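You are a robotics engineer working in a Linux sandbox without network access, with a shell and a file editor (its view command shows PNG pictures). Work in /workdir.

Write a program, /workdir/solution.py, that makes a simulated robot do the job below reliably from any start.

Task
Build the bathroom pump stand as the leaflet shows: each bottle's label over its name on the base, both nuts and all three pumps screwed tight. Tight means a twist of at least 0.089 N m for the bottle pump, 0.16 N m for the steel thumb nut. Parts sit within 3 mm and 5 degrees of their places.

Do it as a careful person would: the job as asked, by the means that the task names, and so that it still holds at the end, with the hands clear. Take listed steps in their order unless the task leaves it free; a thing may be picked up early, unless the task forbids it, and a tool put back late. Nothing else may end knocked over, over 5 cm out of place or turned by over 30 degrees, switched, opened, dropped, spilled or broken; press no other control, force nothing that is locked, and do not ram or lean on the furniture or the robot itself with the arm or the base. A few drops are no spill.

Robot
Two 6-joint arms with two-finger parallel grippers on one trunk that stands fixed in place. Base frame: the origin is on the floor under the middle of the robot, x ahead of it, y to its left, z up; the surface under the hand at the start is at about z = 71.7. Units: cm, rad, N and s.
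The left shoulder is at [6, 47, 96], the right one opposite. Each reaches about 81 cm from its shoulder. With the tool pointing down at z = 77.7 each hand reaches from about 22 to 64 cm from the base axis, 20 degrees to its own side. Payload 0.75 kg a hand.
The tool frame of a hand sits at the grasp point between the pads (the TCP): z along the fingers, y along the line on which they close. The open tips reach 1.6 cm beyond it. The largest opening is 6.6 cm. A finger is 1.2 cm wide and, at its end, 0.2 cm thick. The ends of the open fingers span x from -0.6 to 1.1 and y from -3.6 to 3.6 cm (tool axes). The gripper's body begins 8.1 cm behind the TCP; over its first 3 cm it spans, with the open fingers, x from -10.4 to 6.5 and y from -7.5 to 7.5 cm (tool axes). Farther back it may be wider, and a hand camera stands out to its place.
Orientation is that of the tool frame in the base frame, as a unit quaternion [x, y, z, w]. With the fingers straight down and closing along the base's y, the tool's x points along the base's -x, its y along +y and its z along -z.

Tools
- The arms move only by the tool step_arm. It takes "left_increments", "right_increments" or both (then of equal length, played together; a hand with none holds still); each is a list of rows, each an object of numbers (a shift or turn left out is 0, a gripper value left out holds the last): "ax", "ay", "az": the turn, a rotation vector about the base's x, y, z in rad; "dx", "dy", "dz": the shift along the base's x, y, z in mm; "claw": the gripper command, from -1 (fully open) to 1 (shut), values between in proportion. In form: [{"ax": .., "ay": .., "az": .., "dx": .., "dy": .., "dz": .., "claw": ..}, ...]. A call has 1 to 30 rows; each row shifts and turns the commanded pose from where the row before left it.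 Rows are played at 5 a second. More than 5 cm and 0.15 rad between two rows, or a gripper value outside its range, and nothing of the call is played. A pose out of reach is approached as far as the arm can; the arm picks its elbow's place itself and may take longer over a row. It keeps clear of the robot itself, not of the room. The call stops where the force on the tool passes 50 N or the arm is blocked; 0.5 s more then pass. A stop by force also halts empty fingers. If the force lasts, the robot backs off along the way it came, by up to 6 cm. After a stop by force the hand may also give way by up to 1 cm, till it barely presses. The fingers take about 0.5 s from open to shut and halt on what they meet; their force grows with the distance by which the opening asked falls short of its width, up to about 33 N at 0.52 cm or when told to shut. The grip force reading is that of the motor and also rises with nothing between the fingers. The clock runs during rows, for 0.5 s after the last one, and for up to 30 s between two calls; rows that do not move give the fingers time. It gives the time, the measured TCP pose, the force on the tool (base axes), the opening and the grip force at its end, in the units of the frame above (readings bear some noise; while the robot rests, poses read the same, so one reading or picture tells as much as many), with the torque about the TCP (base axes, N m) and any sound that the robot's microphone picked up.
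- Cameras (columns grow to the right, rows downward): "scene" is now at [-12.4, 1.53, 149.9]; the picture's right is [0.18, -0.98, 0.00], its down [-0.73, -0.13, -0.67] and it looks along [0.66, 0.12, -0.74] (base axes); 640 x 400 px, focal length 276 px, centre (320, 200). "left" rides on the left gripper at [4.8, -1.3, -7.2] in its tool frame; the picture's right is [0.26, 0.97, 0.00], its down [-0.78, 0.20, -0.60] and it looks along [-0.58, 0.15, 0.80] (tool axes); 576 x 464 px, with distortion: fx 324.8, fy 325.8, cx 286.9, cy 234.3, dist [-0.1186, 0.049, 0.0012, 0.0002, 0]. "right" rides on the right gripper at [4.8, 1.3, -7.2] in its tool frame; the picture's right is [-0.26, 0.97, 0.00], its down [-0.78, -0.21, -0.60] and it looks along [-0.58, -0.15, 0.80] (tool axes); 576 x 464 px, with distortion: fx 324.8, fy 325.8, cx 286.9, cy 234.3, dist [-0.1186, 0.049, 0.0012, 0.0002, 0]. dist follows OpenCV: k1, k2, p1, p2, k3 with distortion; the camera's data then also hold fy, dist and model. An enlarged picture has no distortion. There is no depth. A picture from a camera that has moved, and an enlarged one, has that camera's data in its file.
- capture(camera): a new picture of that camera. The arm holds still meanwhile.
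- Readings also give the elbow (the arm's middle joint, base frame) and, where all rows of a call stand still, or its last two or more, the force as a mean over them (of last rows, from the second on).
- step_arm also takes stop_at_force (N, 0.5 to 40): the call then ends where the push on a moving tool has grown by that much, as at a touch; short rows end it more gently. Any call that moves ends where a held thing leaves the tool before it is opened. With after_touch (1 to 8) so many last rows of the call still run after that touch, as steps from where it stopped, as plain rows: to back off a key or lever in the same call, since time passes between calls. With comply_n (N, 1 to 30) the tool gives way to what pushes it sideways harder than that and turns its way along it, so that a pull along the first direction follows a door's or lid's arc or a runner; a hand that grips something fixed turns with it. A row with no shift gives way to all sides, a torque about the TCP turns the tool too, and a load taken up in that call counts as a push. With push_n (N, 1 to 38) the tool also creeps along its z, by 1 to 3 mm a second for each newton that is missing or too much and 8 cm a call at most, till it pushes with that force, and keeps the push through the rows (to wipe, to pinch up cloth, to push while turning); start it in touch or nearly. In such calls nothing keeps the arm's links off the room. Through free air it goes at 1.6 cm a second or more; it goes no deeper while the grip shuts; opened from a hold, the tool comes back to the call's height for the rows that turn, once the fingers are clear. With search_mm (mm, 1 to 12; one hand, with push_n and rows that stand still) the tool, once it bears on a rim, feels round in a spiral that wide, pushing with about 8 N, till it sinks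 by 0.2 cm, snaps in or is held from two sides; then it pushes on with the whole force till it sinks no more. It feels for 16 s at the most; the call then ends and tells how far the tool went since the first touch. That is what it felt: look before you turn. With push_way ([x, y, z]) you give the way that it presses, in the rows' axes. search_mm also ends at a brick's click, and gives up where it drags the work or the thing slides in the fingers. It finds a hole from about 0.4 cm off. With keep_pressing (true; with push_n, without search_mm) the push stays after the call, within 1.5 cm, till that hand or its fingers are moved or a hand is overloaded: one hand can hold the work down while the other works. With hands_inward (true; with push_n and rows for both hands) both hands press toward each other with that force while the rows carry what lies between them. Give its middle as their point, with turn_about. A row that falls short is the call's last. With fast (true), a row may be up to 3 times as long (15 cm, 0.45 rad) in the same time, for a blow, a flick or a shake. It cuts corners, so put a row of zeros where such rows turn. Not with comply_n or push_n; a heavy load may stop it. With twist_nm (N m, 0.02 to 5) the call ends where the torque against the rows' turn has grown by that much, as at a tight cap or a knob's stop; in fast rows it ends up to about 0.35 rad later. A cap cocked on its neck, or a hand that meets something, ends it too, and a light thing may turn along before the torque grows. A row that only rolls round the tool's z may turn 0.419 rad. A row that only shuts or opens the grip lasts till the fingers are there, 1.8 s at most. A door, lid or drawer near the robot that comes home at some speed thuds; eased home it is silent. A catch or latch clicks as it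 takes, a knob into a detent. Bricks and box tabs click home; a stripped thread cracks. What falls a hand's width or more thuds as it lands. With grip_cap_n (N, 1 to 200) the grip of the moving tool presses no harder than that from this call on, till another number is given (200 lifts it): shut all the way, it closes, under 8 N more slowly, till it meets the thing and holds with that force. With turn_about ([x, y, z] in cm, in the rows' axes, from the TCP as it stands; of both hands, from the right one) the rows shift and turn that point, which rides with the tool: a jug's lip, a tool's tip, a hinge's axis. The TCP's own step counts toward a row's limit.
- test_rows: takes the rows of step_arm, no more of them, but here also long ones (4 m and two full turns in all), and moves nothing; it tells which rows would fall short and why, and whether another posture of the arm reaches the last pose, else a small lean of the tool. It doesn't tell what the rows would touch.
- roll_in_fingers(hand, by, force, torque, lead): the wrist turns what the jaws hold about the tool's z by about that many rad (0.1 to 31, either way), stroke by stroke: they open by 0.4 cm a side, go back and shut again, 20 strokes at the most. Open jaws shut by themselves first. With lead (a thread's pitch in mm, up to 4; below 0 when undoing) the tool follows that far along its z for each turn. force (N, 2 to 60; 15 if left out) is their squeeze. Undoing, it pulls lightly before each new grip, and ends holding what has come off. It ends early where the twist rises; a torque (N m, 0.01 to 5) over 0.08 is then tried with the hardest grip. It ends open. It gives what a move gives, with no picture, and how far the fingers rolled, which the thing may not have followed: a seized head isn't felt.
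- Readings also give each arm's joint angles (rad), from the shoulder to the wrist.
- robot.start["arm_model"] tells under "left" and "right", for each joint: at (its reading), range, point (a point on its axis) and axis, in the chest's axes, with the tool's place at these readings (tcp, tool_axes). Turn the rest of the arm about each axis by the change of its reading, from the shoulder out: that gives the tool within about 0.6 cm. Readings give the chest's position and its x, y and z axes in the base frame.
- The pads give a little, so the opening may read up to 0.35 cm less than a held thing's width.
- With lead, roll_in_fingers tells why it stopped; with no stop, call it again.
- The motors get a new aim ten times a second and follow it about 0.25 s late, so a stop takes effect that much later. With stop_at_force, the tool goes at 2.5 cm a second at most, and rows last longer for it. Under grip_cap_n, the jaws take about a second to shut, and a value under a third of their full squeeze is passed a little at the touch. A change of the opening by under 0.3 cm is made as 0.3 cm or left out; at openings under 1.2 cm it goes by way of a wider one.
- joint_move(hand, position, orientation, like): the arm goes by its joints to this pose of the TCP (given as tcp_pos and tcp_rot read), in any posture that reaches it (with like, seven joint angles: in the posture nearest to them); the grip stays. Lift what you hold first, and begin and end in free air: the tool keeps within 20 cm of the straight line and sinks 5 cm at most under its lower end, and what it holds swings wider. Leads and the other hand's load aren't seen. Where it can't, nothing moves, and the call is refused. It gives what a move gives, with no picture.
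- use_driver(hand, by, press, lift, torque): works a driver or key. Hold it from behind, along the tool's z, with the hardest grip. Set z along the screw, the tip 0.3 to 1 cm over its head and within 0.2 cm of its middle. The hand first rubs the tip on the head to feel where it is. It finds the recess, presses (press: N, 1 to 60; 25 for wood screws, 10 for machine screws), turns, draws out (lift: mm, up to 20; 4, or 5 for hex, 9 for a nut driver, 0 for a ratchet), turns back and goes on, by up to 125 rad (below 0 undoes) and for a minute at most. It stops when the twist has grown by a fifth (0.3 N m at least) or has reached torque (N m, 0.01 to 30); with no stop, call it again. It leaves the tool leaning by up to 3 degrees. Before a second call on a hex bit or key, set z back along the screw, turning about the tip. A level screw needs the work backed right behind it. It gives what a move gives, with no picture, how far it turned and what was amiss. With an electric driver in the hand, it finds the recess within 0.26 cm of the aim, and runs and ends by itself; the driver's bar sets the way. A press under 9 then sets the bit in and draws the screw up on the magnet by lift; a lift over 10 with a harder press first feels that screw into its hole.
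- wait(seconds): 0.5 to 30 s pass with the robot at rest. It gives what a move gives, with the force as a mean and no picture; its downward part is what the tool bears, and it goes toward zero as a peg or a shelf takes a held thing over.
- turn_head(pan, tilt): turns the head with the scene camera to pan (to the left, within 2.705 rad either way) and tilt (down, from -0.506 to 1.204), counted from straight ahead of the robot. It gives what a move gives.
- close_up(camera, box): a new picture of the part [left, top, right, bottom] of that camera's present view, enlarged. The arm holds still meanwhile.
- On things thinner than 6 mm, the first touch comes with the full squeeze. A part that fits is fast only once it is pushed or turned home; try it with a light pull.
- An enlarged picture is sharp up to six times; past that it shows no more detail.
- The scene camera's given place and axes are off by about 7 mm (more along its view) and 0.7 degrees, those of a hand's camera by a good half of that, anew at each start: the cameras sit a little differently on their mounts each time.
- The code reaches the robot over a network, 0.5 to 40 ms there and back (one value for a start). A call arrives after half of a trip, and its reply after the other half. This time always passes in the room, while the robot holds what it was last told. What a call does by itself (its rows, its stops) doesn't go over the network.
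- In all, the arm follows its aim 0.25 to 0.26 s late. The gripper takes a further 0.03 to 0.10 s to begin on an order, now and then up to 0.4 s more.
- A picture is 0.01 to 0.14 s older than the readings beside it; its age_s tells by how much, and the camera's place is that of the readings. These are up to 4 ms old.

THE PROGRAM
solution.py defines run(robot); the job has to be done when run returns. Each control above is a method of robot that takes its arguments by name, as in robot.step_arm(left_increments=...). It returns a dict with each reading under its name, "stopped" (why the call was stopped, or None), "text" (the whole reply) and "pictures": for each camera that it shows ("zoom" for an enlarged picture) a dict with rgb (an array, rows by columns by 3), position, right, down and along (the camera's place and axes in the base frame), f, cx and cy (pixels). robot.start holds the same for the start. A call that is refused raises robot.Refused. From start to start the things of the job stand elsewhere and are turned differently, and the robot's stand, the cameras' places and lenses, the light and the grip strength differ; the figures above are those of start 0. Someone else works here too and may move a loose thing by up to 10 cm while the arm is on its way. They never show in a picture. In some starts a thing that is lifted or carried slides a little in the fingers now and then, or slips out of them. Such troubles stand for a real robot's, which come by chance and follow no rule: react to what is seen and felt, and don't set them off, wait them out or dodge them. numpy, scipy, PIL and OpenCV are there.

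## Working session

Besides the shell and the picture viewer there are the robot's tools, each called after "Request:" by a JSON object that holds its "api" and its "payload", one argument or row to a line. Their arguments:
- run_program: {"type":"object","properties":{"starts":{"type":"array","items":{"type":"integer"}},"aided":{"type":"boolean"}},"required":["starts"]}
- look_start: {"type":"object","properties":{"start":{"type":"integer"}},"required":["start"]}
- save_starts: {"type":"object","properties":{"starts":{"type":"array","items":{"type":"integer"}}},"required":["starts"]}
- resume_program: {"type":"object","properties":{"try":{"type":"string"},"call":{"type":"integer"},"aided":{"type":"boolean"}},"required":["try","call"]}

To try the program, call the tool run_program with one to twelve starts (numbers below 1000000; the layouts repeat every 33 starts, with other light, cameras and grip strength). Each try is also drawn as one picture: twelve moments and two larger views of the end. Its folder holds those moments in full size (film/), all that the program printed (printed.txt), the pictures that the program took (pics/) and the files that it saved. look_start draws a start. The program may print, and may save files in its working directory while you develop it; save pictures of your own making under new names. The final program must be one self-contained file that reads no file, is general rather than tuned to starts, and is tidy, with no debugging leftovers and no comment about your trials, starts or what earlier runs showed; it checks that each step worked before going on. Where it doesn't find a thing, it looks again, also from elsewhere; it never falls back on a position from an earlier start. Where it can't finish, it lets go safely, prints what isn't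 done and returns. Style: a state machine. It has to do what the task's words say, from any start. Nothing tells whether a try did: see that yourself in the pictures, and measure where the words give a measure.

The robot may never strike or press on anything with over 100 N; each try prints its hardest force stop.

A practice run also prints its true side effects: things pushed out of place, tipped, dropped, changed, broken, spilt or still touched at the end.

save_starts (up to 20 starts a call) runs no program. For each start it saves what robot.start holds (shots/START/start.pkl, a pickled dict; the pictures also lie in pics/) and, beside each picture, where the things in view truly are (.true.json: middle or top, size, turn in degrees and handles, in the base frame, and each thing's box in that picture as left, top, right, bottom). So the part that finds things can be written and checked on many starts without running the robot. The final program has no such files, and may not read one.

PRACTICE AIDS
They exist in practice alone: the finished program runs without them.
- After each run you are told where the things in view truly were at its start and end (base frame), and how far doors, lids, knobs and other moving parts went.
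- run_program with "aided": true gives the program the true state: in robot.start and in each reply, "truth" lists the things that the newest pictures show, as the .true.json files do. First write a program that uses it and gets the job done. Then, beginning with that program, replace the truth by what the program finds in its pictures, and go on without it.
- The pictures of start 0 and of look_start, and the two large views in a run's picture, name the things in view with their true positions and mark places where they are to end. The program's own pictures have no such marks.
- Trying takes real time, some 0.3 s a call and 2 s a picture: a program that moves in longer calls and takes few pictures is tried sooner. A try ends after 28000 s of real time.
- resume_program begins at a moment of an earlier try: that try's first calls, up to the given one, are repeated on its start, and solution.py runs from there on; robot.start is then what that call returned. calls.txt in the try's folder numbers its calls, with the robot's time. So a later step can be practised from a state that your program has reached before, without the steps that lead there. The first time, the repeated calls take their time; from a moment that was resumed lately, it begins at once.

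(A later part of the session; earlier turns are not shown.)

```bash
cd /workdir && cat src/g_plan.py
```

```text
# ---------------------------------------------------------------------------------------------
# Planning grasps and ways
# ---------------------------------------------------------------------------------------------

FREE, TIGHT = 2.0, 0.15
PARK = np.array([-0.9, -0.6, 2.05, 0.0, 1.7, 0.0])
HAND_CORNERS = np.c_[np.vstack([box_corners((-0.15, -0.9, 1.0), (0.87, 0.9, 1.6)), PALM.corners]), np.ones(40)]
# How far a thing is lifted straight up to come free of the stand.
DRAW = {"bottle": 3.0, "plate": 3.2, "nut": 1.6, "pump": 11.3, "holder": 0.8}

# A grasp: the tool's pose in the thing's frame, the width between the pads, and if it suits the stand.
Grasp = collections.namedtuple("Grasp", "tool width cost mounts", defaults=(0.0, True))
Load = collections.namedtuple("Load", "thing grasp body origin")
# A visit takes or leaves a thing at a pose. Its two ways are shifts that lead out to free air.
Visit = collections.namedtuple("Visit", "arm grasp where slot opening empty_way loaded_way cost")


def pinches(point, width, depth, closings, leans, cost=0.0, pad=PAD_X, cant=0.0):
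    """Grasps round a point, closing across the thing's z and leaning about the line of closing."""
    return [Grasp(pose(point) @ turn_z(2 * PI * k / closings) @ turn_x(cant) @ turn_y(PI + lean)
                  @ shift(-pad, 0, -depth), width, cost + 0.8 * abs(lean) + 12 * abs(cant))
            for k in range(closings) for lean in sorted({s * rad(a) for a in leans for s in (-1, 1)})]


@functools.lru_cache(None)
def grasps_of(name):
    """The grasps of a kind of thing in which the fingers touch it with their pads alone."""
    if name == "bottle":
        found = (pinches((0, 0, 10.2), 2 * BOTTLE_HALF, 0.7, 4, (0, 20, 45, 65, 90))
                 + pinches((0, 0, 12.6), 2 * NECK_RADIUS, 1.0, 24, (0, 20, 40, 55), 0.6))
    elif name == "plate":
        found = [grasp for x in (0, -3.1, 3.1, -6, 6) for cant in (0, -0.13, 0.13, -0.26, 0.26)
                 for grasp in pinches((x, 0, 0.25), 4.8, 1.1 - 2.4 * abs(cant), 2, (0, 15, 30, 42), 0.4 * abs(x), cant=cant)]
        found += [grasp for x in (0, -3.1, 3.1) for grasp in pinches((x, 0, 0.4), 4.8, 1.37, 2, (0,), 4 + abs(x))]
    elif name == "holder":
        found = [grasp for x in (0, -2, 2, -4, 4) for cant in (0, -0.15, 0.15)
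                 for grasp in pinches((x, 0, 10.3), 5.0, 0.7 - 2.5 * abs(cant), 2, (0, 15, 30, 45), 0.6 * abs(x), cant=cant)]
        found += [grasp for x in (-10.65, 10.65) for grasp in pinches((x, 0, 5), 5.0, 0.7, 2, (60, 90, 120), 2)
                  if grasp.tool[0, 2] * x < 0]
    elif name == "nut":
        found = (pinches((0, 0, 0.9), 2 * NUT_RADIUS, 1.0, 24, (0,), pad=0)
                 + pinches((0, 0, 0.95), 2 * NUT_RADIUS, 1.1, 24, (20, 40, 55), 0.3))
    else:
        found = pinches((0, 0, 0.8), 2 * COLLAR_RADIUS, 1.0, 24, (105, 120, 140), -1)
        for z, width, cost in ((-1.25, 1.12, 1), (-4.5, 0.44, 3), (-8, 0.44, 4)):
            found += pinches((0, 0, z), width, 1.0, 24, (40, 65, 90, 115, 140), cost)
        found += [Grasp(turn @ shift(1.15, 0, 0.8) @ turn_y(-PI / 2) @ turn_z(s * PI / 2) @ shift(-PAD_X, 0, -1.2),
                        COLLAR_TOP, 3.5) for turn in turned(EYE, 2 * PI, PI / 12) for s in (-1, 1)]
        found = [grasp._replace(mounts=False) for grasp in found]
        found += pinches((0, 0, 0.8), 2 * COLLAR_RADIUS, 1.0, 24, (30, 45, 60, 75, 90), -0.4)
    body = KINDS[name].shape.solid
    return [g for g in found if fingers_solid(round(g.width + 0.5, 1)).at(g.tool).gap(body, 0.3) > 0.12]


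class Planner:
    def __init__(self, arms, world):
        self.arms, self.world = arms, world

    def room(self, arm, q, opening, obstacles, limit=FREE, load=None, floor=None):
        """The least room round the hand, the forearm and the load, up to a limit."""
        parts = list(zip(arm.parts(q, opening), (0, 0.6, 0.8)))
        if load:
            parts.append((load.body.at(arm.forward(q) @ inv(load.grasp.tool)), 0))
        for part, margin in parts:
            height = part.low[2] - margin - (self.world.table if floor is None else floor)
            limit = min(limit, height if height < TIGHT else max(1, height - 1))
            for obstacle in obstacles:
                limit = min(limit, part.gap(obstacle, max(limit, 0) + margin + 0.01) - margin)
        return limit

    def _walk(self, arm, tool, offsets, opening, obstacles, floor, least, carried):
        """Yields for one shift of the hand after another its room, and if all is free there, till it is barred."""
        joints = arm.inverse(np.array([pose(offset) @ tool for offset in offsets]))
        for offset, q, usable in zip(offsets, joints, arm.passable(joints) & (arm.slack(joints).min(1) > least - 0.12)):
            room = free = self.room(arm, q, opening, obstacles, floor=floor) if usable else -np.inf
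            if room < least:
                return
            if carried:
                solid = carried[0].at(pose(offset))
                gaps = np.array([solid.gap(obstacle, FREE) for obstacle in obstacles])
                if (gaps < carried[1]).any():
                    return
                free = min(room, gaps.min(), solid.low[2] - floor - 1)
            yield room, free >= FREE

    def way_out(self, arm, tool, opening, obstacles, floor, least=TIGHT, lift=0.0, carried=None):
        """The shifts that lead the hand up by lift and on to free air, with their cost; or None.

        carried is the solid in the hand, with the gap that it has to keep from each obstacle.
        """
        setting = opening, obstacles, floor, least
        rise = spaced((0, 0, 0), UP * lift, 0.4 if lift < 1 else 1.2)
        rooms = [room for room, _ in self._walk(arm, tool, rise, *setting, carried if lift < 1 else None)]
        if len(rooms) < len(rise):
            return None
        back, home = -tool[:3, 2], unit((arm.shoulder - tool[:3, 3]) * (1, 1, 0))
        directions = [(0, UP), (0.3, back)] if carried else [(0, back), (0.3, UP)]
        directions.append((0.5, unit(UP + 0.5 * home)))
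        if carried or least < 0:
            level = [turn_z(angle)[:3, :3] @ home for angle in rad([0, 30, -30, 60, -60, 90, -90, 135, -135, 180])]
            directions += [(0.8, way) for way in level] + [(1.0, unit(way + 0.7 * UP)) for way in level]
        best = None
        for extra, direction in directions:
            offsets = rise[-1] + np.outer((0.5, 1, 1.6, 2.3, *np.arange(3, 24, 1.3)), direction)
            tightest = min(rooms)
            for offset, (room, free) in zip(offsets, self._walk(arm, tool, offsets, *setting, carried)):
                tightest = min(tightest, room)
                cost = extra + 3 * max(0, 1 - tightest) ** 2 + 0.02 * norm(offset)
                if best and cost > best[1] - 0.1:
                    break
                if free:
                    best = ([rise[-1], offset] if lift else [offset]), cost
                    break
        return best

    def visit(self, arm, thing, grasp, where, slot=None, bold=False):
        """How the arm gets to and from the thing at this pose, or None. Bold, it may nudge small parts."""
        tool, solid = where @ grasp.tool, self.world.body(thing).at(where)
        small = [t for t in self.world.nuts + self.world.pumps if bold and t.slot is None]
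        others, floor = self.world.solids(thing, *small), min(self.world.table, solid.low[2])
        q, least = arm.inverse(tool), 0 if bold else TIGHT
        openings = [min(FULL_OPENING, grasp.width + play) for play in (2.2, 1.4, 0.8)]
        rooms = [self.room(arm, q, opening, others + [solid], floor=floor) for opening in openings]
        opening = openings[int(np.argmax(rooms))]
        empty = max(rooms) >= least and self.way_out(arm, tool, opening, others + [solid], floor, least)
        if not empty:
            return None
        if self.world.on_stand(where):
            lift, gaps = DRAW[thing.kind.name], 0.6
        else:
            lift, gaps = 0.8, np.array([solid.gap(other, 0.5) for other in others]) - (0.3 if bold else 0.06)
        loaded = self.way_out(arm, tool, grasp.width, others, floor, least, lift, (solid, gaps))
        return loaded and Visit(arm, grasp, where, slot, opening, empty[0], loaded[0], empty[1] + loaded[1])

    def _strains(self, poses, grasps, lift):
        """For each pose, and each grasp by each arm, the strain of being there and a little above."""
        tools, costs = np.array([g.tool for g in grasps]), np.array([g.cost for g in grasps])
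        result = np.full((len(poses), len(self.arms), len(grasps)), np.inf)
        for row, where in zip(result, poses):
            placed = where @ tools
            fits = (placed[:, 2] @ HAND_CORNERS.T).min(1) > self.world.table - 0.3
            if self.world.on_stand(where):
                fits &= [g.mounts for g in grasps]
            both = np.array([placed[fits], shift(z=lift) @ placed[fits]])
            for cells, arm in zip(row, self.arms):
                cells[fits] = arm.strain(arm.inverse(both)).max(0) + costs[fits]
        return result.reshape(len(poses), -1)

    def can_take(self, thing):
        grasps = grasps_of(thing.kind.name)
        strains = self._strains([thing.pose], grasps, 0.8)[0]
        hands = list(itertools.product(self.arms, grasps))
        return any(self.visit(hands[k][0], thing, hands[k][1], thing.pose) for k in strains.argsort() if strains[k] < 20)

    def blockers(self, thing):
        """The loose things that have to go before this one can be taken, the nearest first."""
        movable = self.world.loose + [self.world.holder]
        gaps = {t: thing.solid.gap(t.solid, 18) for t in movable if t.solid and t is not thing}
        result = sorted((t for t in gaps if gaps[t] < 18), key=lambda t: (t is not self.world.holder, -gaps[t]))
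        for spared in [None] + result:
            with self.world.supposing(gone=[t for t in result if t is not spared]):
                free = self.can_take(thing)
            if free:
                result = [t for t in result if t is not spared]
            elif spared is None:
                return []
        return sorted(result, key=gaps.get)

    def route(self, thing, bearer=None, aside=None, bold=False):
        """The first two visits of the easiest way to bring a thing to its slot, or None.

        It may be put down and taken anew twice on its way. bearer is the arm that already holds
        it. With aside it first has to go to a place on the table that this function accepts.
        """
        grasps = grasps_of(thing.kind.name) + ([bearer.load.grasp] if bearer else [])
        hands = list(itertools.product(self.arms, grasps))
        slots, extra = self.world.slots(thing)
        poses = [[thing.pose], None, [self.world.base.pose @ slot for slot in slots]]
        costs = [self._strains(poses[0], grasps, 0.8), None,
                 self._strains(poses[2], grasps, DRAW[thing.kind.name] + 1) + np.c_[extra]]
        known, accepted = {}, {}
        if bearer:
            costs[0][0] = [0 if arm is bearer and grasp is bearer.load.grasp else np.inf for arm, grasp in hands]
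            known[0, 0, costs[0].argmin()] = None
        for stages in ([0, 1, 2], [0, 1]) if aside else ([0, 2], [0, 1, 2], [0, 1, 1, 2]):
            if 1 in stages and poses[1] is None:
                poses[1], extra = self.world.spots(thing, bearer.load.origin if bearer else thing.pose)
                if not poses[1] or not (bearer or bold or self.can_take(thing)):
                    return None
                costs[1] = self._strains(poses[1], grasps, 3.0) + np.c_[extra]
            shared = np.flatnonzero(sum(np.isfinite(costs[stage]).any(0) for stage in stages) > 1)
            tables = [None if table is None else table[:, shared] for table in costs]
            for _ in range(1200 if len(shared) else 0):
                chain = [(stages[layer], row, k) for layer, row, k in cheapest_chain([tables[s] for s in stages])]
                fresh = [key for key in chain if (*key[:2], shared[key[2]]) not in known]
                if not chain or len(accepted) > 40:
                    break
                if fresh:
                    stage, row, k = min(fresh, key=lambda key: key[0] == 1)
                    arm, grasp = hands[shared[k]]
                    visit = known[stage, row, shared[k]] = self.visit(
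                        arm, thing, grasp, poses[stage][row], slots[row] if stage == 2 else None, bold)
                    tables[stage][row, k] += 0.7 * visit.cost - 0.5 if visit else np.inf
                    costs[stage][row, shared[k]] = tables[stage][row, k]
                    continue
                row = chain[1][1]
                if not aside or accepted.setdefault(row, aside(poses[1][row])):
                    return [known[stage, row, shared[k]] for stage, row, k in chain[:2]]
                apart = norm((np.array(poses[1]) - poses[1][row]) * (8, 8, 8, 1), axis=(1, 2))
                for table in (tables[1], costs[1]):
                    table += np.c_[np.where(apart > 0, 1.5 * np.exp(-apart / 10), np.inf)]
        return None

    def escape(self, arm):
        """The shifts that lead from where the hand is to free air without getting tighter, or None."""
        tool, load = arm.tool, arm.load
        others = self.world.solids(load and load.thing)
        least = min(-0.1, self.room(arm, arm.q, arm.opening, others) - 0.2)
        lift, carried = 0, None
        if load:
            where = tool @ inv(load.grasp.tool)
            solid = load.body.at(where)
            carried = solid, np.array([solid.gap(other, 0.5) for other in others]) - 0.2
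            if self.world.on_stand(where):
                seat = self.world.base.pose @ self.world.slots(load.thing)[0][0]
                lift = max(1, seat[2, 3] + DRAW[load.thing.kind.name] - where[2, 3])
        found = self.way_out(arm, tool, arm.opening, others, self.world.table, least, lift, carried)
        return found and found[0]

    def travel(self, arm, goal, margin=4.0):
        """Joint angles, from the arm's own to the goal, between which it can glide, or None."""
        obstacles, opening = self.world.solids(arm.load and arm.load.thing), arm.opening
        ends = [arm.q, goal]
        places = [arm.forward(q)[:3, 3] for q in ends]
        rooms = [self.room(arm, q, opening, obstacles, margin, arm.load) - 0.4 for q in ends]

        def roomy(q):
            place = arm.forward(q)[:3, 3]
            need = min(margin, *(room + 0.12 * norm(place - end) for room, end in zip(rooms, places)))
            return self.room(arm, q, opening, obstacles, need, arm.load) >= need

        vias = [arm.solve(shift(z=z) @ arm.forward(q)) for q in ends for z in (4, 10)]
        for q, share in itertools.product(ends + [np.mean(ends, 0)], (0.2, 0.5, 1)):
            vias.append(q + share * (np.array([0, -0.45, 1.7, 0, 0, 0]) - q) * (0, 1, 1, 0, 0, 0))
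        vias += [np.r_[q[0], -0.45, 1.7, 0, 1.5, q[5] / 2] for q in ends]
        scatter = np.random.default_rng(0).normal(size=(90, 6)) * np.outer(np.linspace(0.05, 0.3, 90), (1, 1, 1, 2, 2, 2))
        nodes = list(ends)

        @functools.lru_cache(None)
        def open_between(a, b):
            path = arm.sweep(nodes[a], nodes[b], 2.0, 0.12)[:-1]
            return all((arm.slack(q) > -0.05).all() and roomy(q) for k in (0, 2, 1, 3) for q in path[k::4])

        for batch in (vias, np.vstack([q + scatter for q in ends])):
            nodes += [q for q in batch if q is not None and (arm.slack(q) > 0).all() and roomy(q)]
            scaled = np.array(nodes) * (1.5, 1.5, 1, 0.6, 0.6, 0.5)
            path = shortest_open_path(0.3 + norm(scaled[:, None] - scaled, axis=2), open_between)
            if path:
                return [nodes[k] for k in path]
        return None

    def stroke(self, thing, thread, turns, rise):
        """The best grip from above for one of these clockwise turns of a mounted thing, or None.

        Gives a visit, and the least and the most turn that the hand can make from it.
        """
        angles, options, opening = np.arange(-59, 60) * 0.1, [], thread.width + 1.4
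        swings = np.array([nudged(thing.pose, np.r_[0, 0, 0, -angle * UP]) for angle in angles])
        for arm, closing, lean in itertools.product(self.arms, thread.closings, rad([0, -7, 7, -14, 14, -22, 22])):
            tool = shift(z=thread.height - 1) @ turn_z(closing) @ turn_y(PI + lean) @ shift(-PAD_X, 0, -1)
            joints = arm.inverse(swings @ tool)
            strain = np.maximum(arm.strain(joints), arm.strain(arm.inverse(shift(z=rise) @ swings @ tool)))
            if np.isfinite(strain[59]):
                barred = ~np.isfinite(strain) | ~(np.abs(joints - joints[59])[:, 5] < np.abs(angles) + 0.5)
                span = [way * 0.1 * (np.argmax(np.r_[barred[59::way], True]) - 1) for way in (-1, 1)]
                for turn, angle in zip(turns, np.clip(turns, *span)):
                    cost = (25 * abs(lean) + abs(turn - angle) + 0.1 * abs(turn) + strain[59 + int(5 * angle)]
                            + 0.5 * norm(arm.q[:3] - joints[59, :3]))
                    if abs(angle) >= min(0.45, abs(turn)):
                        options.append((cost, arm, Grasp(tool, thread.width), angle, span))
        for _, arm, grasp, angle, span in sorted(options, key=lambda option: option[0])[:12]:
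            ways = [self.way_out(arm, swings[k] @ grasp.tool, opening, obstacles, self.world.table)
                    for k, obstacles in ((59, self.world.solids()), (59 + int(10 * angle), self.world.solids(thing)))]
            if all(ways):
                return Visit(arm, grasp, thing.pose, thing.slot, opening, ways[0][0], [rise * UP], 0), span
        return None

    def viewpoint(self, arm, points, distance, others, wish, margin=3.0):
        """Joint angles from which the hand's camera sees these points well, or None.

        wish gives a cost for each direction toward the camera and each posture.
        """
        middle = points.mean(0)
        sights = np.array([pose(middle) @ turn_z(azimuth) @ turn_y(PI + tilt) @ shift(z=-distance * farther)
                           for farther in (1, 1.3, 1.7) for tilt in rad([14, 30, 46, 60, 70])
                           for azimuth in np.arange(12) * PI / 6 + 6 * tilt])
        eyes = sights[:, :3, 3]
        rolls = np.array([roll @ turn_x(-0.31) @ inv(arm.camera_mount) for roll in turned(EYE, 2 * PI, PI / 8)])
        joints = arm.inverse(sights[:, None] @ rolls)
        moves = np.abs(joints - arm.q) @ (0.3, 0.3, 0.3, 0.15, 0.15, 0.12)
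        costs = (0.5 * arm.strain(joints) + np.nan_to_num(moves + wish(unit(eyes - middle)[:, None], joints))
                 + 2.5 * (norm(eyes - middle, axis=1, keepdims=True) / distance - 1))
        obstacles, tested = self.world.solids(), set()
        for _ in range(600):
            row, column = np.unravel_index(costs.argmin(), costs.shape)
            if costs[row, column] > 30:
                break
            if row not in tested:
                tested.add(row)
                hidden = np.any([solid.hides(points, eyes[row]) for solid in others], 0).mean()
                costs[row] += 6 * hidden if hidden < 0.85 else np.inf
            elif self.room(arm, joints[row, column], arm.opening, obstacles, margin) < margin:
                costs[row, column] = np.inf
            else:
                return joints[row, column]
        return None


def cheapest_chain(tables):
    """Picks a row in each table of costs, and a column that each table shares with the next.

    Gives (table, row, column) for both ends of each such link, or nothing if every chain is barred.
    """
    totals, links = np.zeros(len(tables[0])), []
    for before, after in zip(tables, tables[1:]):
        leaving = totals[:, None] + before
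        arriving = leaving.min(0) + after
        totals = arriving.min(1)
        links.append((leaving.argmin(0), arriving.argmin(1)))
    row, chain = totals.argmin(), []
    if not np.isfinite(totals[row]):
        return []
    for layer, (sources, columns) in reversed(list(enumerate(links))):
        column = columns[row]
        chain = [(layer, sources[column], column), (layer + 1, row, column)] + chain
        row = sources[column]
    return chain


def shortest_open_path(lengths, is_open):
    """The shortest chain of open links from node 0 to node 1, or None."""
    for _ in range(900):
        totals, before = dijkstra(lengths, indices=0, return_predecessors=True)
        if np.isinf(totals[1]):
            break
        path = [1]
        while path[0]:
            path.insert(0, before[path[0]])
        shut = next((link for link in sorted(zip(path, path[1:]), key=min) if not is_open(*link)), None)
        if not shut:
            return path
        lengths[shut] = np.inf
    return None
```

```bash
cd /workdir && head -c 29000 src/h_eyes.py
```

```text
class Driver:
    """Moves the arms along planned ways, one at a time while the other is parked."""

    PADS, LEEWAY = shift(PAD_X / 2, 0, 1), np.array([0.04, 0.04, 0.11, 0.025, 0.025, 0.025])

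    def __init__(self, rig, planner):
        self.rig, self.planner = rig, planner

    @staticmethod
    def pass_through(arm, tool, offsets):
        """Goes straight from one shift of this tool pose to the next."""
        corners, path = [arm.tool] + [pose(offset) @ tool for offset in offsets], []
        for a, b in zip(corners, corners[1:]):
            path += path[-1:] + arm.line(a, b, np.clip(norm(b[:3, 3] - a[:3, 3]) / 4, 0.6, 1.8))
        arm.follow(path)

    def withdraw(self, arm):
        """Draws the hand out to free air; where no way is known, lifts it with the joints that have play."""
        way = self.planner.escape(arm)
        if way:
            self.pass_through(arm, arm.tool, way)
        else:
            slope = arm.jacobian(arm.q) * np.c_[[1, 1, 1, 15, 15, 15]]
            stiffness = np.diag(np.where(arm.slack(arm.q)[:6] < 0.1, 1e4, 10))
            arm.follow(arm.sweep(arm.q, arm.q + 4 * np.linalg.solve(slope.T @ slope + stiffness, slope[2]), 1.0))

    def get_clear(self, arm):
        obstacles = self.planner.world.solids(arm.load and arm.load.thing)
        if self.planner.room(arm, arm.q, arm.opening, obstacles, load=arm.load) < 0.6 * FREE:
            self.withdraw(arm)

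    def park(self, arm):
        if np.abs(arm.q - PARK).max() > 0.2:
            self._travel(arm, PARK)

    def travel(self, arm, q):
        for other in self.rig.arms:
            if other is not arm:
                self.park(other)
        self._travel(arm, q)

    def _travel(self, arm, q):
        self.get_clear(arm)
        postures = q is not None and (self.planner.travel(arm, q) or self.planner.travel(arm, q, 1.8))
        if not postures:
            raise Mishap("the arm finds no free way")
        arm.glide(postures)

    def reach(self, arm, tool, way):
        """Leads the open hand in along its way, to this tool pose."""
        near = unit(way[0]) * min(2.5, norm(way[0]))
        if norm(way[0]) > 3.5:
            self.pass_through(arm, tool, [near])
        arm.steer(self.PADS, pose(near) @ tool @ self.PADS, self.LEEWAY * (1, 1, 3, 1, 1, 1), 0.18, 3)
        arm.follow(arm.line(arm.tool, pose(0.04 * near) @ tool, 0.7), free=False)
        short = norm(arm.tool[:3, 3] - tool[:3, 3])
        arm.take_stock()
        if short > 0.6:
            arm.follow(arm.line(arm.tool, nudged(arm.tool, 0.6 / short * difference(tool, arm.tool)), 0.3), free=False)
            if norm(arm.tool[:3, 3] - tool[:3, 3]) > short - 0.2:
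                raise Mishap("the fingers have met something")
        misses = (arm.steer(self.PADS, tool @ self.PADS, k * self.LEEWAY, k * 0.1, 4) for k in (1, 1.6))
        if all(norm(miss[:3]) > 0.27 for miss in misses):
            raise Mishap("the fingers don't get to their place")


# ---------------------------------------------------------------------------------------------
# Looking for things and at them
# ---------------------------------------------------------------------------------------------

def warmth(colours):
    """How much more red than blue these colours are."""
    colours = np.asarray(colours)
    return np.median((colours[:, 0] - colours[:, 2]) / (colours[:, 0] + colours[:, 2] + 10))


def lettering(view, face, others):
    """How strongly a bottle's face shows lines of print, or None if the view doesn't show it well."""
    x, z = np.meshgrid(np.linspace(-1.55, 1.55, 40), np.linspace(8.0, 3.6, 56))
    points = put(face, np.stack([x, np.full_like(x, -BOTTLE_HALF), z], -1))
    if unit(points[28, 20] - view.eye) @ face[:3, 1] < 0.3 or not view.shows(points[::5, ::13].reshape(-1, 3), others).all():
        return None
    light = cv2.blur(np.log(view.sample(view.project(points)).sum(2) + 30), (7, 1))
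    return np.sqrt(np.mean(cv2.morphologyEx(light, cv2.MORPH_BLACKHAT, np.ones((11, 1))) ** 2))


def spout_evidence(where, view, others):
    """How much a view speaks for, or against, the straight edges of a pump's spout at this pose."""
    axis = put(where, spaced((0, -1.2, SPOUT_Z), (0, -2.7, SPOUT_Z), 0.1))
    across = np.cross(where[:3, 1], unit(view.eye - axis[0]))
    tip = put(where, (0, 0.35 - SPOUT_END, SPOUT_Z)) + np.outer(np.linspace(-0.2, 0.2, 5), unit(across))
    total, others = 0, others + [PUMP_BODY.solid.at(where)]
    for line, outward, weight in ((axis, unit(across), 1), (axis, -unit(across), 1), (tip, -where[:3, 1], 0.5)):
        shown = view.shows(line + 0.4 * outward, others)
        if shown.sum() > 2:
            strip = np.log(view.sample(view.project(line[shown, None] + np.outer(np.arange(0.2, 0.57, 0.04), outward))) + 20)
            rise = strip[:, 2:] - strip[:, :-2]
            sharpness = norm(rise.mean(0), axis=1).max() / (norm(rise.std(0), axis=1).mean() + 0.03)
            total += weight * shown.mean() * norm(across) * (sharpness - 1.5) / (sharpness + 0.75)
    return total


def spout_turn(where, views, others, trust=0.0):
    """The pump's pose turned about its axis to where the views show the spout; trust speaks for no turn."""
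    return where @ turn_z(max(np.arange(-52, 53) * 0.06, key=lambda angle: trust * np.exp(-30 * angle ** 2)
                              + sum(spout_evidence(where @ turn_z(angle), view, others) for view in views)))


class Eyes:
    """Takes pictures, and keeps the world up to date with what they show."""

    def __init__(self, rig, world, driver):
        self.rig, self.world, self.driver, self.planner = rig, world, driver, driver.planner
        self.lenses = rig.robot.start["pictures"]
        self.scene_reading, self.scene_error = camera_pose(self.lenses["scene"]), EYE
        self.overview, self.refuted, self.stand_seen, self.drift = None, [], None, None

    def turn_head(self, tilt):
        self.rig.call("turn_head", pan=0.0, tilt=tilt)
        self.scene_reading = camera_pose(self.rig.call("capture", camera="scene")["pictures"]["scene"])

    def _enlarge(self, name, middle, share):
        size = np.array(self.lenses[name]["rgb"].shape[1::-1])
        low = np.clip(middle - share * size / 2, 0, (1 - share) * size)
        box = np.r_[low, np.minimum(low + share * size, size)].tolist()
        return self.rig.call("close_up", camera=name, box=box)["pictures"]["zoom"]

    def _picture(self, name, camera, points, margin):
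        """A picture that shows these points as large as is of use."""
        whole = View(self.lenses[name], camera)
        pixels, scale = np.clip(whole.project(points), 0, whole.size), whole.f / norm(points.mean(0) - whole.eye)
        share = ((np.ptp(pixels, axis=0) + 2 * margin * scale) / whole.size).max()
        return self._enlarge(name, (pixels.min(0) + pixels.max(0)) / 2, min(1.0, max(share, scale / 45, 1 / 6)))

    def _arms(self):
        """The arms' solids, which hide things from the scene camera."""
        return [solid for arm in self.rig.arms for solid in
                arm.parts(arm.q, arm.opening) + [FOREARM_SOLID.at(arm.frames(arm.q)[0] @ turn_y(0.2))]]

    def hand(self, arm, points, margin=2.5):
        camera = arm.camera(arm.q)
        return View(self._picture(arm.side, camera, points, margin), camera, arm.parts(arm.q, arm.opening)[:1])

    def scene(self, points, margin=2.5):
        camera = self.scene_reading @ self.scene_error
        return View(self._picture("scene", camera, points, margin), camera, self._arms())

    def survey(self):
        """One fine picture of the whole table, put together from enlarged parts."""
        whole = View(self.lenses["scene"], self.scene_reading @ self.scene_error)
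        pixels = whole.project(box_corners((*ZONE[0], self.world.table), (*ZONE[1], self.world.table + 14)))
        low, high = np.clip([pixels.min(0), pixels.max(0)], 0, whole.size)
        share = whole.f / 900
        tile = share * whole.size
        columns, rows = (spaced([a + t / 2], [b - t / 2], 0.85 * t)[:, 0] for a, b, t in zip(low, high, tile))
        parts = [self._enlarge("scene", np.array([x, y]), share) for y in rows for x in columns]
        self.overview = View(stitch(parts), whole.camera, self._arms())
        return self.overview

    def look_at(self, points, distance, others, wish, arms=None, margin=2.5, room=3.0):
        """Brings a hand's camera to where it sees these points; gives its view, or None."""
        for arm in arms or sorted(self.rig.arms, key=lambda a: norm(a.shoulder - points.mean(0))):
            q = self.planner.viewpoint(arm, points, distance, others, wish, room)
            if q is not None:
                self.driver.travel(arm, q)
                return self.hand(arm, points, margin)
        return None

    def _search(self, thing, rests, views, zone, count=8, demand=1.0):
        """Fits the thing wherever the views suggest it; gives the credible poses, the best first."""
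        kind, world = thing.kind, self.world
        shape, members = world.stand() if thing is world.base else (kind.sketch, [thing])
        others = world.solids(*members, *(world.mounted if thing is world.base else []))
        rivals = [t for t in world.things if t.solid and t not in members and t.slot is None
                  and {t.kind.name, kind.name} != {"nut", "pump"}]
        twins, found = [t for t in rivals if t.kind is kind and thing in world.pumps], []
        charts = [Chart(view, zone, world.table, others) for view in views]
        fits = [(score, Fit(shape, where, views, kind.spread(where), 0.5, others))
                for score, where in candidates(CREASED_BOTTLE if shape is BOTTLE else shape, rests, charts, count)]
        for rank, (score, fit) in enumerate(sorted(fits, key=lambda pair: -pair[0] - pair[1].quality)):
            if rank < 3 and fit.quality > 0.3:
                fit = refitted(fit, shape, views, kind.spread(fit.pose), others)
            shown = fit.count / max(1, sum(len(shape.outline(fit.pose, view.camera)[0]) for view in views))
            solid = shape.solid.at(fit.pose)
            if (fit.quality > demand * kind.quality + 0.2 * max(0, 0.7 - shown) and shown > 0.3
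                    and not any(solid.clashes(t.solid) for t in rivals)
                    and not any(solid.hides(t.solid.cores, views[0].eye).mean() > 0.45 for t in twins)
                    and self._is_new(thing, fit.pose, self.refuted)):
                found.append((score + fit.quality, fit.pose))
        return [where for _, where in sorted(found, key=lambda pair: -pair[0])]

    def _is_new(self, thing, where, refuted=()):
        """Tells whether a pose is neither that of a thing of the same kind nor one that has been refuted."""
        taken = [(t.kind, t.pose) for t in self.world.parts if t.solid and t is not thing] + list(refuted)
        return not any(kind is thing.kind and norm(difference(where, other)) < 1.5 for kind, other in taken)

    def _adopt(self, thing, where):
        """Takes a newly found pose; what looks alike from both sides keeps about its last heading."""
        if thing.last_pose is not None and thing.kind.name in ("base", "holder"):
            where = max((where, where @ turn_z(PI)), key=lambda m: np.sum(m[:3, :3] * thing.last_pose[:3, :3]))
        thing.set_pose(where)
        if thing is self.world.base:
            self.stand_seen = levelled(where)
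            self.world.move(thing, self.stand_seen)
        if thing is self.world.plate and abs(where[2, 3] - self.world.table - REST_HEIGHT) < 0.7:
            self.world.rest = REST.solid.at(where @ shift(z=-REST_HEIGHT))

    def find(self, view, things, zone=ZONE):
        """Searches a view for those of these things that are lost; at last a weak likeness does for large ones."""
        small = [t for t in things if t in self.world.nuts + self.world.pumps]
        large = [t for t in things if t not in small]
        for group, demand, sought in ((0, 1, large), (1, 1, large), (0, 0.8, large), (0, 1, small), (1, 1, small)):
            failed, lost = set(), [t for t in sought if t.pose is None and group < len(t.kind.rests)]
            while any(t.kind not in failed for t in lost):
                thing = next(t for t in lost if t.kind not in failed)
                found = self._search(thing, thing.kind.rests[group], [view], zone, demand=demand)
                lost.remove(thing)
                if found:
                    self._adopt(thing, found[0])
                    failed.clear()
                else:
                    failed.add(thing.kind)
                    lost.append(thing)

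    def _find_on_stand(self):
        """Looks in the free slots for each lost part that has been handled."""
        world = self.world
        lost = [t for t in world.parts if t.pose is None and t.moves]
        views = lost and [self.scene(FINISHED_STAND.at(world.base.pose).points, 1.5)]
        for thing in lost:
            for slot in {round(slot[0, 3]): slot for slot in world.slots(thing)[0][::-1]}.values():
                seen = self._fit_mounted(thing, world.base.pose @ slot, views)
                if seen is not None and self._is_new(thing, seen, self.refuted):
                    thing.set_pose(seen)
                    break

    def review(self):
        """Looks over the table: drops what is no longer there, finds what is lost, notes where it is bare."""
        world, view = self.world, self.survey()
        if world.base.solid and not self._track_stand(view):
            world.base.lose()
        self.find(view, [world.base])
        held = [arm.load.thing for arm in self.rig.arms if arm.load]
        for thing in [t for t in [world.holder, world.leaflet] + world.loose if t.solid and t not in held]:
            shape = thing.kind.sketch
            fit = Fit(shape, thing.pose, [view], (0.4, 0.4, 0.1, 0.02, 0.02, 0.03), 0.7, world.solids(thing))
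            if fit.count > 0.5 * len(shape.outline(thing.pose, view.camera)[0]):
                if fit.quality < 0.6 * thing.kind.quality or norm(difference(fit.pose, thing.pose)) > 1.0:
                    thing.lose()
        if world.base.solid:
            self._find_on_stand()
        self.find(view, world.things)
        points = world.grid + UP * world.table
        shown = view.shows(points, world.solids())
        world.unseen = np.where(view.shows(points + UP, world.solids()), 0.1, 1.0)
        if world.base.solid:
            tints = view.look_up(points[shown]) + 1
            tints /= tints.sum(1, keepdims=True)
            near = norm(points[shown] - world.base.pose[:3, 3], axis=1).argsort()[:250]
            world.bare[shown] |= norm(tints - np.median(tints[near], 0), axis=1) < 0.025

    def explore(self, thing):
        """Looks with a hand's camera where a lost thing is most likely to be hidden."""
        world = self.world
        points, solids = world.grid + UP * (world.table + 1), world.solids()
        anchor = next((t.last_pose[:3, 3] for t in (thing, world.holder, world.base) if t.last_pose is not None),
                      points.mean(0))
        outside = np.min([solid.distance(points) for solid in solids], 0) > 0.3
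        weight = world.unseen * outside * np.exp(-norm(points - anchor, axis=1) / 14)
        heaps = cv2.GaussianBlur(weight.reshape(world.grid_shape), (0, 0), 2.5).ravel()
        middle = points[(heaps * weight ** 0.2).argmax()]
        wanted = norm(points - middle, axis=1) < 9
        wanted &= weight > 0.3 * weight[wanted].max()
        world.unseen[wanted] *= 0.4
        view = self.look_at(points[wanted], 33, solids, lambda toward, _: 2 * (1 - toward[..., 2]), margin=12)
        if view:
            world.unseen[view.shows(points, solids, 40) & (norm(points - middle, axis=1) < 14)] *= 0.1
            self.find(view, world.things, (middle[:2] - 20, middle[:2] + 20))

    def _locate(self, thing, views):
        """Finds the exact pose of a thing that is near where it was thought; tells whether it is there."""
        kind, others, on_stand = thing.kind, self.world.solids(thing), self.world.on_stand(thing.pose)
        seen = self._fit_mounted(thing, thing.pose, views) if on_stand else None
        if seen is not None:
            thing.set_pose(seen)
            return True
        fits = [Fit(kind.sketch, thing.pose, views, LOOSE if on_stand else kind.spread(thing.pose), 0.8, others)]
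        for rests in kind.rests:
            if max(fit.quality for fit in fits) > kind.quality + 0.12:
                break
            found = self._search(thing, rests, views[:2], (thing.pose[:2, 3] - 6, thing.pose[:2, 3] + 6), 4, 0.85)
            found.sort(key=lambda where: norm(where[:3, 3] - thing.pose[:3, 3]) // 2.5)
            fits += [Fit(kind.sketch, where, views, kind.spread(where), 0.3, others) for where in found[:1]]
        fit = max(fits, key=lambda f: f.quality)
        if fit.quality < 0.85 * kind.quality or not self._is_new(thing, fit.pose):
            return False
        if kind.name == "pump":
            fit = Fit(PUMP, spout_turn(fit.pose, views, others), views, LOOSE, 0.2, others)
        self._adopt(thing, fit.pose)
        return True

    def _read_label(self, bottle, views):
        """Turns the bottle's pose to its label; gives the faces that are still in question."""
        faces, others = [bottle.pose @ turn for turn in turned(EYE, 2 * PI, PI / 2)], self.world.solids(bottle)
        band = np.vstack([put(face, [(x, -BOTTLE_HALF, z) for x in (-1.2, 0, 1.2) for z in (9.3, 10.2)]) for face in faces])
        colours = [colour for view in views for colour in view.look_up(band, self.world.solids())]
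        bottle.warmth = warmth(colours) if colours else bottle.warmth
        readings = [[mark for mark in (lettering(view, face, others) for view in views) if mark is not None] for face in faces]
        marks = np.array([np.mean(reading) if reading else np.nan for reading in readings])
        open_faces = [face for face, mark in zip(faces, marks) if not mark < 0.025]
        if np.nan_to_num(marks).max() > 0.045 or not np.isnan(marks).any():
            open_faces = [faces[np.nanargmax(marks)]]
        bottle.set_pose(open_faces[0])
        bottle.front_known = len(open_faces) == 1
        return [] if bottle.front_known else open_faces

    def examine(self, thing):
        """Looks at a thing closely from two or more sides, and loses it if it isn't there."""
        world, views = self.world, []
        faces = [thing.pose @ turn for turn in turned(EYE, 2 * PI, PI / 2)] if thing in world.bottles else []

        def wish(toward, _):
            cost = 1.5 * np.abs(toward[..., 2] - 0.85)
            for earlier in views:
                apart = norm(toward - unit(earlier.eye - thing.solid.points.mean(0)), axis=-1)
                cost = cost + 7 * np.clip(1 - apart / 0.7, 0, 1)
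            return cost - sum(1.5 * (toward @ face[:3, 1] < -0.4) for face in faces)

        while len(views) < (5 if faces else 2):
            points = thing.solid.points[::len(thing.solid.points) // 40]
            view = self.look_at(points, thing.kind.distance, world.solids(thing), wish)
            views += [view] if view else []
            if (len(views) > 1 or not view) and not self._locate(thing, views or [self.scene(points)]):
                self.refuted.append((thing.kind, thing.pose))
                thing.lose()
                return
            if len(views) > 1 and thing in world.bottles:
                faces = self._read_label(thing, views)
            if not view:
                break
        thing.examined = True
        if world.holder.solid and thing is not world.holder:
            self.adjust(world.holder, views, (0.4, 0.4, 0.2, 0.003, 0.003, 0.02), 60)

    def adjust(self, thing, views, spread, least=15):
        """Corrects a thing's pose a little; tells False if it should show in these views and doesn't."""
        fit = Fit(thing.kind.shape, thing.pose, views, spread, 0.5, self.world.solids(thing))
        if fit.count >= least and fit.quality > 0.8 * thing.kind.quality:
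            self._adopt(thing, fit.pose)
            return True
        return fit.count < least

    def _track_stand(self, view):
        """Follows the stand in a view of the scene camera; tells False if it should show and doesn't."""
        shape, members = self.world.stand()
        others, last = self.world.solids(*members), shift(z=self.world.table - self.stand_seen[2, 3]) @ self.stand_seen

        def fitted(guess):
            return Fit(shape, guess, [view], (1, 1, 0.003, 1e-4, 1e-4, 0.08), 0.6, others)

        fit = fitted(last)
        if fit.count < 90:
            return True
        if fit.quality < 0.66:
            guesses = [last @ shift(x, y) for x, y in ((0.7, 0), (-0.7, 0), (0, 0.7), (0, -0.7))]
            if fit.quality < 0.5:
                chart = Chart(view, (last[:2, 3] - 7, last[:2, 3] + 7), self.world.table)
                rests = turned(pose(axes=last[:3, :3]) @ turn_z(-0.42), 0.87, 0.03)
                guesses += [where for _, where in candidates(shape, rests, [chart], 4)]
            fit = max([fit] + [fitted(guess) for guess in guesses], key=lambda f: f.quality + 0.03 * (f is fit))
        if fit.quality > 0.38:
            self._adopt(self.world.base, fit.pose)
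        return fit.quality > 0.38

    def see_stand(self, arm, spot):
        """Finds where the stand is for this arm, above all at this spot; gives both cameras' views."""
        world, load = self.world, arm.load and arm.load.thing
        if load:
            world.move(load, arm.tool @ inv(arm.load.grasp.tool))
        if not (self.drift and self.drift.holds_for(arm)):
            self.drift = Drift(arm)
        points = FINISHED_STAND.at(world.base.pose).points
        far, near = self.scene(np.vstack([points, load.solid.points]) if load else points, 0.5), self.hand(arm, points, 20)
        if not self._track_stand(far):
            raise Mishap("the stand isn't where it was")
        seen, (shape, members) = self.stand_seen, world.stand()
        fit = Fit(shape, nudged(seen, self.drift.nudge), [near], (0.15, 0.15, 0.05, 0.002, 0.002, 0.006), 0.45,
                  world.solids(*members), spot)
        if fit.count > 15 and fit.quality > 0.5:
            self.drift.add(seen, fit, difference(fit.pose, seen), spot, (0.04, 0.04, 0.08, 0.01, 0.01, 0.004))
        if load:
            fit = self._fit_swing(arm, far, seen @ inv(nudged(seen, self.drift.nudge)), (0.2, 0.2, 0.04))
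            if fit:
                self.drift.add(seen, fit, difference(load.pose, fit.pose), spot, (0.05, 0.05, 0.08, 0.03, 0.03, 0.004))
        world.move(world.base, nudged(seen, self.drift.nudge))
        far.camera = world.base.pose @ inv(seen) @ far.camera
        return [near, far]

    def _fit_mounted(self, thing, guess, views):
        """The pose of a part that should be on the stand, or None if it isn't there."""
        others, spread = self.world.solids(thing), (0.15, 0.15, 0.3, 0.03, 0.03, 0.08)
        if thing in self.world.pumps:
            foot = shift(z=self.world.table - guess[2, 3]) @ levelled(guess)
            starts = [guess] + [foot @ shift(z=PUMP_SEAT + rise) for rise in (0, PUMP_TRAVEL)]
            starts += [foot @ turn @ shift(0, -0.2, SEAT + BOTTLE_TOP + 0.1) @ turn_x(0.12) @ turn.T
                       for turn in turned(EYE, 2 * PI, PI / 4)]
            fits = [Fit(PUMP_BODY, start, views, (*spread[:5], 0.001), 0.4, others) for start in starts]
            guess = spout_turn(max(fits, key=lambda f: f.quality + 0.05 * (f is fits[0])).pose, views, others, 0.6)
        fit = Fit(thing.kind.shape, guess, views, spread, 0.3 if thing in self.world.pumps else 0.4, others)
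        return fit.pose if fit.quality > 0.75 * thing.kind.quality else None

    def see_mounted(self, arm, thing):
        local = inv(self.world.base.pose) @ thing.pose
        views = self.see_stand(arm, thing.pose)
        return self._fit_mounted(thing, self.world.base.pose @ local, views)

    def misplaced(self):
        """The mounted parts that the scene camera doesn't find in their places."""
        views = [self.scene(FINISHED_STAND.at(self.world.base.pose).points, 0.5)]
        seen = {thing: self._fit_mounted(thing, thing.pose, views) for thing in self.world.mounted}
        return [thing for thing, where in seen.items() if where is None or self.world.slot_at(thing, where) is None]

    def see_load(self, arm):
        """Finds how the thing in the hand sits in the fingers."""
        (thing, grasp, *_), tool = arm.load, arm.tool
        if not arm.holds:
            raise Mishap(f"the {thing.name} has left the fingers")
        self.world.move(thing, tool @ inv(grasp.tool))
        kind, others, pads = thing.kind, self.world.solids(thing), tool @ Driver.PADS
        view, best = self.hand(arm, thing.solid.points, 1.0), None
        for slip, tilt in ((0, 0), (0.7, 0), (0, 0.15), (0, -0.15), (0.5, 0.3), (0.5, -0.3), (0, 0.5), (0, -0.5)):
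            guess = shift(z=-slip) @ pads @ turn_y(tilt) @ inv(pads) @ thing.pose
            fit = Fit(kind.shape, guess, [view], (0.3, 0.1, 0.3, 0.02, 0.06, 0.03), 0.5, others, pads)
            if best is None or fit.quality > max(best.quality + 0.12, 0.9 * kind.quality):
                best = fit
            if best.quality > kind.quality:
                break
        if best.quality < 0.55 * kind.quality:
            raise Mishap(f"the {thing.name} sits oddly in the fingers")
        self._set_load(arm, best.pose)
        if thing in self.world.pumps:
            self._fit_swing(arm, self.scene(thing.solid.points), EYE, (0.4, 0.4, 0.3))

    def _set_load(self, arm, where):
        self.world.move(arm.load.thing, where)
        arm.load = arm.load._replace(grasp=arm.load.grasp._replace(tool=inv(where) @ arm.tool))

    def _fit_swing(self, arm, view, error, spread):
        """Fits the load in a view with this error, and notes how a long one has swung in the fingers; or None."""
        thing, pads = arm.load.thing, error @ arm.tool @ Driver.PADS
        long = thing in self.world.bottles + self.world.pumps
        pivot = pose(pads[:3, 3]) @ turn_z(heading(pads[:3, 1]))
        spread += (0.05, 0.012, 0.012) if long else (0.008, 0.008, 0.01)
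        fits = [Fit(thing.kind.shape, pivot @ turn_x(swing) @ inv(pivot) @ error @ thing.pose, [view], spread, 0.5,
                    self.world.solids(thing), pivot) for swing in ((0, -0.05, 0.05) if long else (0,))]
        fit = max(fits, key=lambda f: f.quality + 0.04 * (f is fits[0]))
        if fit.count < (35 if long else 15) or fit.quality < 0.56:
            return None
        if long:
            swing, pads = difference(fit.pose, error @ thing.pose) * (0, 0, 0, 1, 1, 0), arm.tool @ Driver.PADS
            self._set_load(arm, nudged(pads, swing) @ inv(pads) @ thing.pose)
        return fit

    def calibrate(self):
        """Finds the errors of arms and cameras from sights of the base; tells whether they agree."""
        world, free = self.world, (3, 3, 3, 0.15, 0.15, 0.15)
        for arm in self.rig.arms:
            arm.set_errors(np.zeros(len(ERROR_SPREAD)))
        calibration, views = Calibration(self.rig.arms, levelled(world.base.pose)), []
        points, others = world.base.solid.points[::25], world.solids(world.base)
        for arm in self.rig.arms:
            postures = []

            def wish(toward, joints):
                apart = [norm((joints - q) * (1.5, 1, 1, 1.2, 1, 0.5), axis=-1) for q in postures]
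                return 6 * np.clip(0.68 - toward[..., 2], 0, 1) - 4 * np.min(apart + [0 * joints[..., 0] + 1.3], 0)

            while len(postures) < 12 and sum(sight[0] is arm for sight in calibration.sights) < 8:
                view = self.look_at(points, 36, others, wish, [arm], 5, 6)
                if not view:
                    return False
                postures.append(arm.q)
                zone = calibration.base[:2, 3] - 9, calibration.base[:2, 3] + 9
                rests = turned(pose(axes=calibration.base[:3, :3]) @ turn_z(-0.21), 0.45, 0.03)
                starts = [calibration.base] + [m for _, m in candidates(BASE, rests, [Chart(view, zone, world.table)], 3)]
                fit = max((Fit(BASE, start, [view], free, 1.3) for start in starts), key=lambda f: f.quality)
                if fit.quality > 0.55:
                    calibration.sights.append(calibration.sight(arm, arm.reading, view, fit))
                    views.append((view, fit.pose))
                    calibration.update()
            self.driver.park(arm)
        fit = Fit(BASE, world.base.pose, [self.scene(points)], free, 0.5, others)
        if (len(views) < 12 or np.median(norm(calibration.misfits(), axis=1)) > 4 or fit.quality < 0.5
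                or norm(np.cross(unit(fit.pose[:3, 3] - self.overview.eye), world.base.pose[:3, 3] - fit.pose[:3, 3])) > 0.3):
            return False
        self._correct_scene(fit, calibration.base)
        for thing in world.things:
           
```

```bash
cd /workdir && tail -c +29001 src/h_eyes.py
```

```text
 thing.lose()
        world.table, world.rest = calibration.base[2, 3], None
        self.stand_seen = calibration.base @ self._read_base(views)
        world.base.set_pose(self.stand_seen)
        return True

    def _correct_scene(self, fit, truth):
        """Corrects the scene camera's pose so that what it saw as this fit lies at its true pose."""
        camera = self.scene_reading @ self.scene_error
        slope = lever(camera, pose(fit.pose[:3, 3]))
        weight = 0.1 * slope.T @ fit.information
        prior = np.diag(1 / np.square([0.7, 0.7, 0.9, 0.012, 0.012, 0.012]))
        change = np.linalg.solve(weight @ slope + prior, weight @ difference(truth, fit.pose))
        self.scene_error = inv(self.scene_reading) @ nudged(camera, change)

    def _read_base(self, views):
        """Reads the coloured names, which lie in the pockets' back halves; gives the turn to the base's front."""
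        def tint(x, y):
            strip = spaced((x - 1.7, y, POCKET_FLOOR + 0.05), (x + 1.7, y, POCKET_FLOOR + 0.05), 0.3)
            return warmth([colour for view, where in views
                           for colour in view.look_up(put(where, strip), [BASE.solid.at(where)])] or [np.ones(3)])

        places = np.array([-POCKET_PITCH, 0, POCKET_PITCH])
        tints = {side: [tint(side * x, side * 1.5) for x in places] for side in (1, -1)}
        side = max(tints, key=lambda key: np.ptp(tints[key]))
        self.world.pockets = list(places[np.argsort(tints[side])])
        return turn_z(0 if side == 1 else PI)
```

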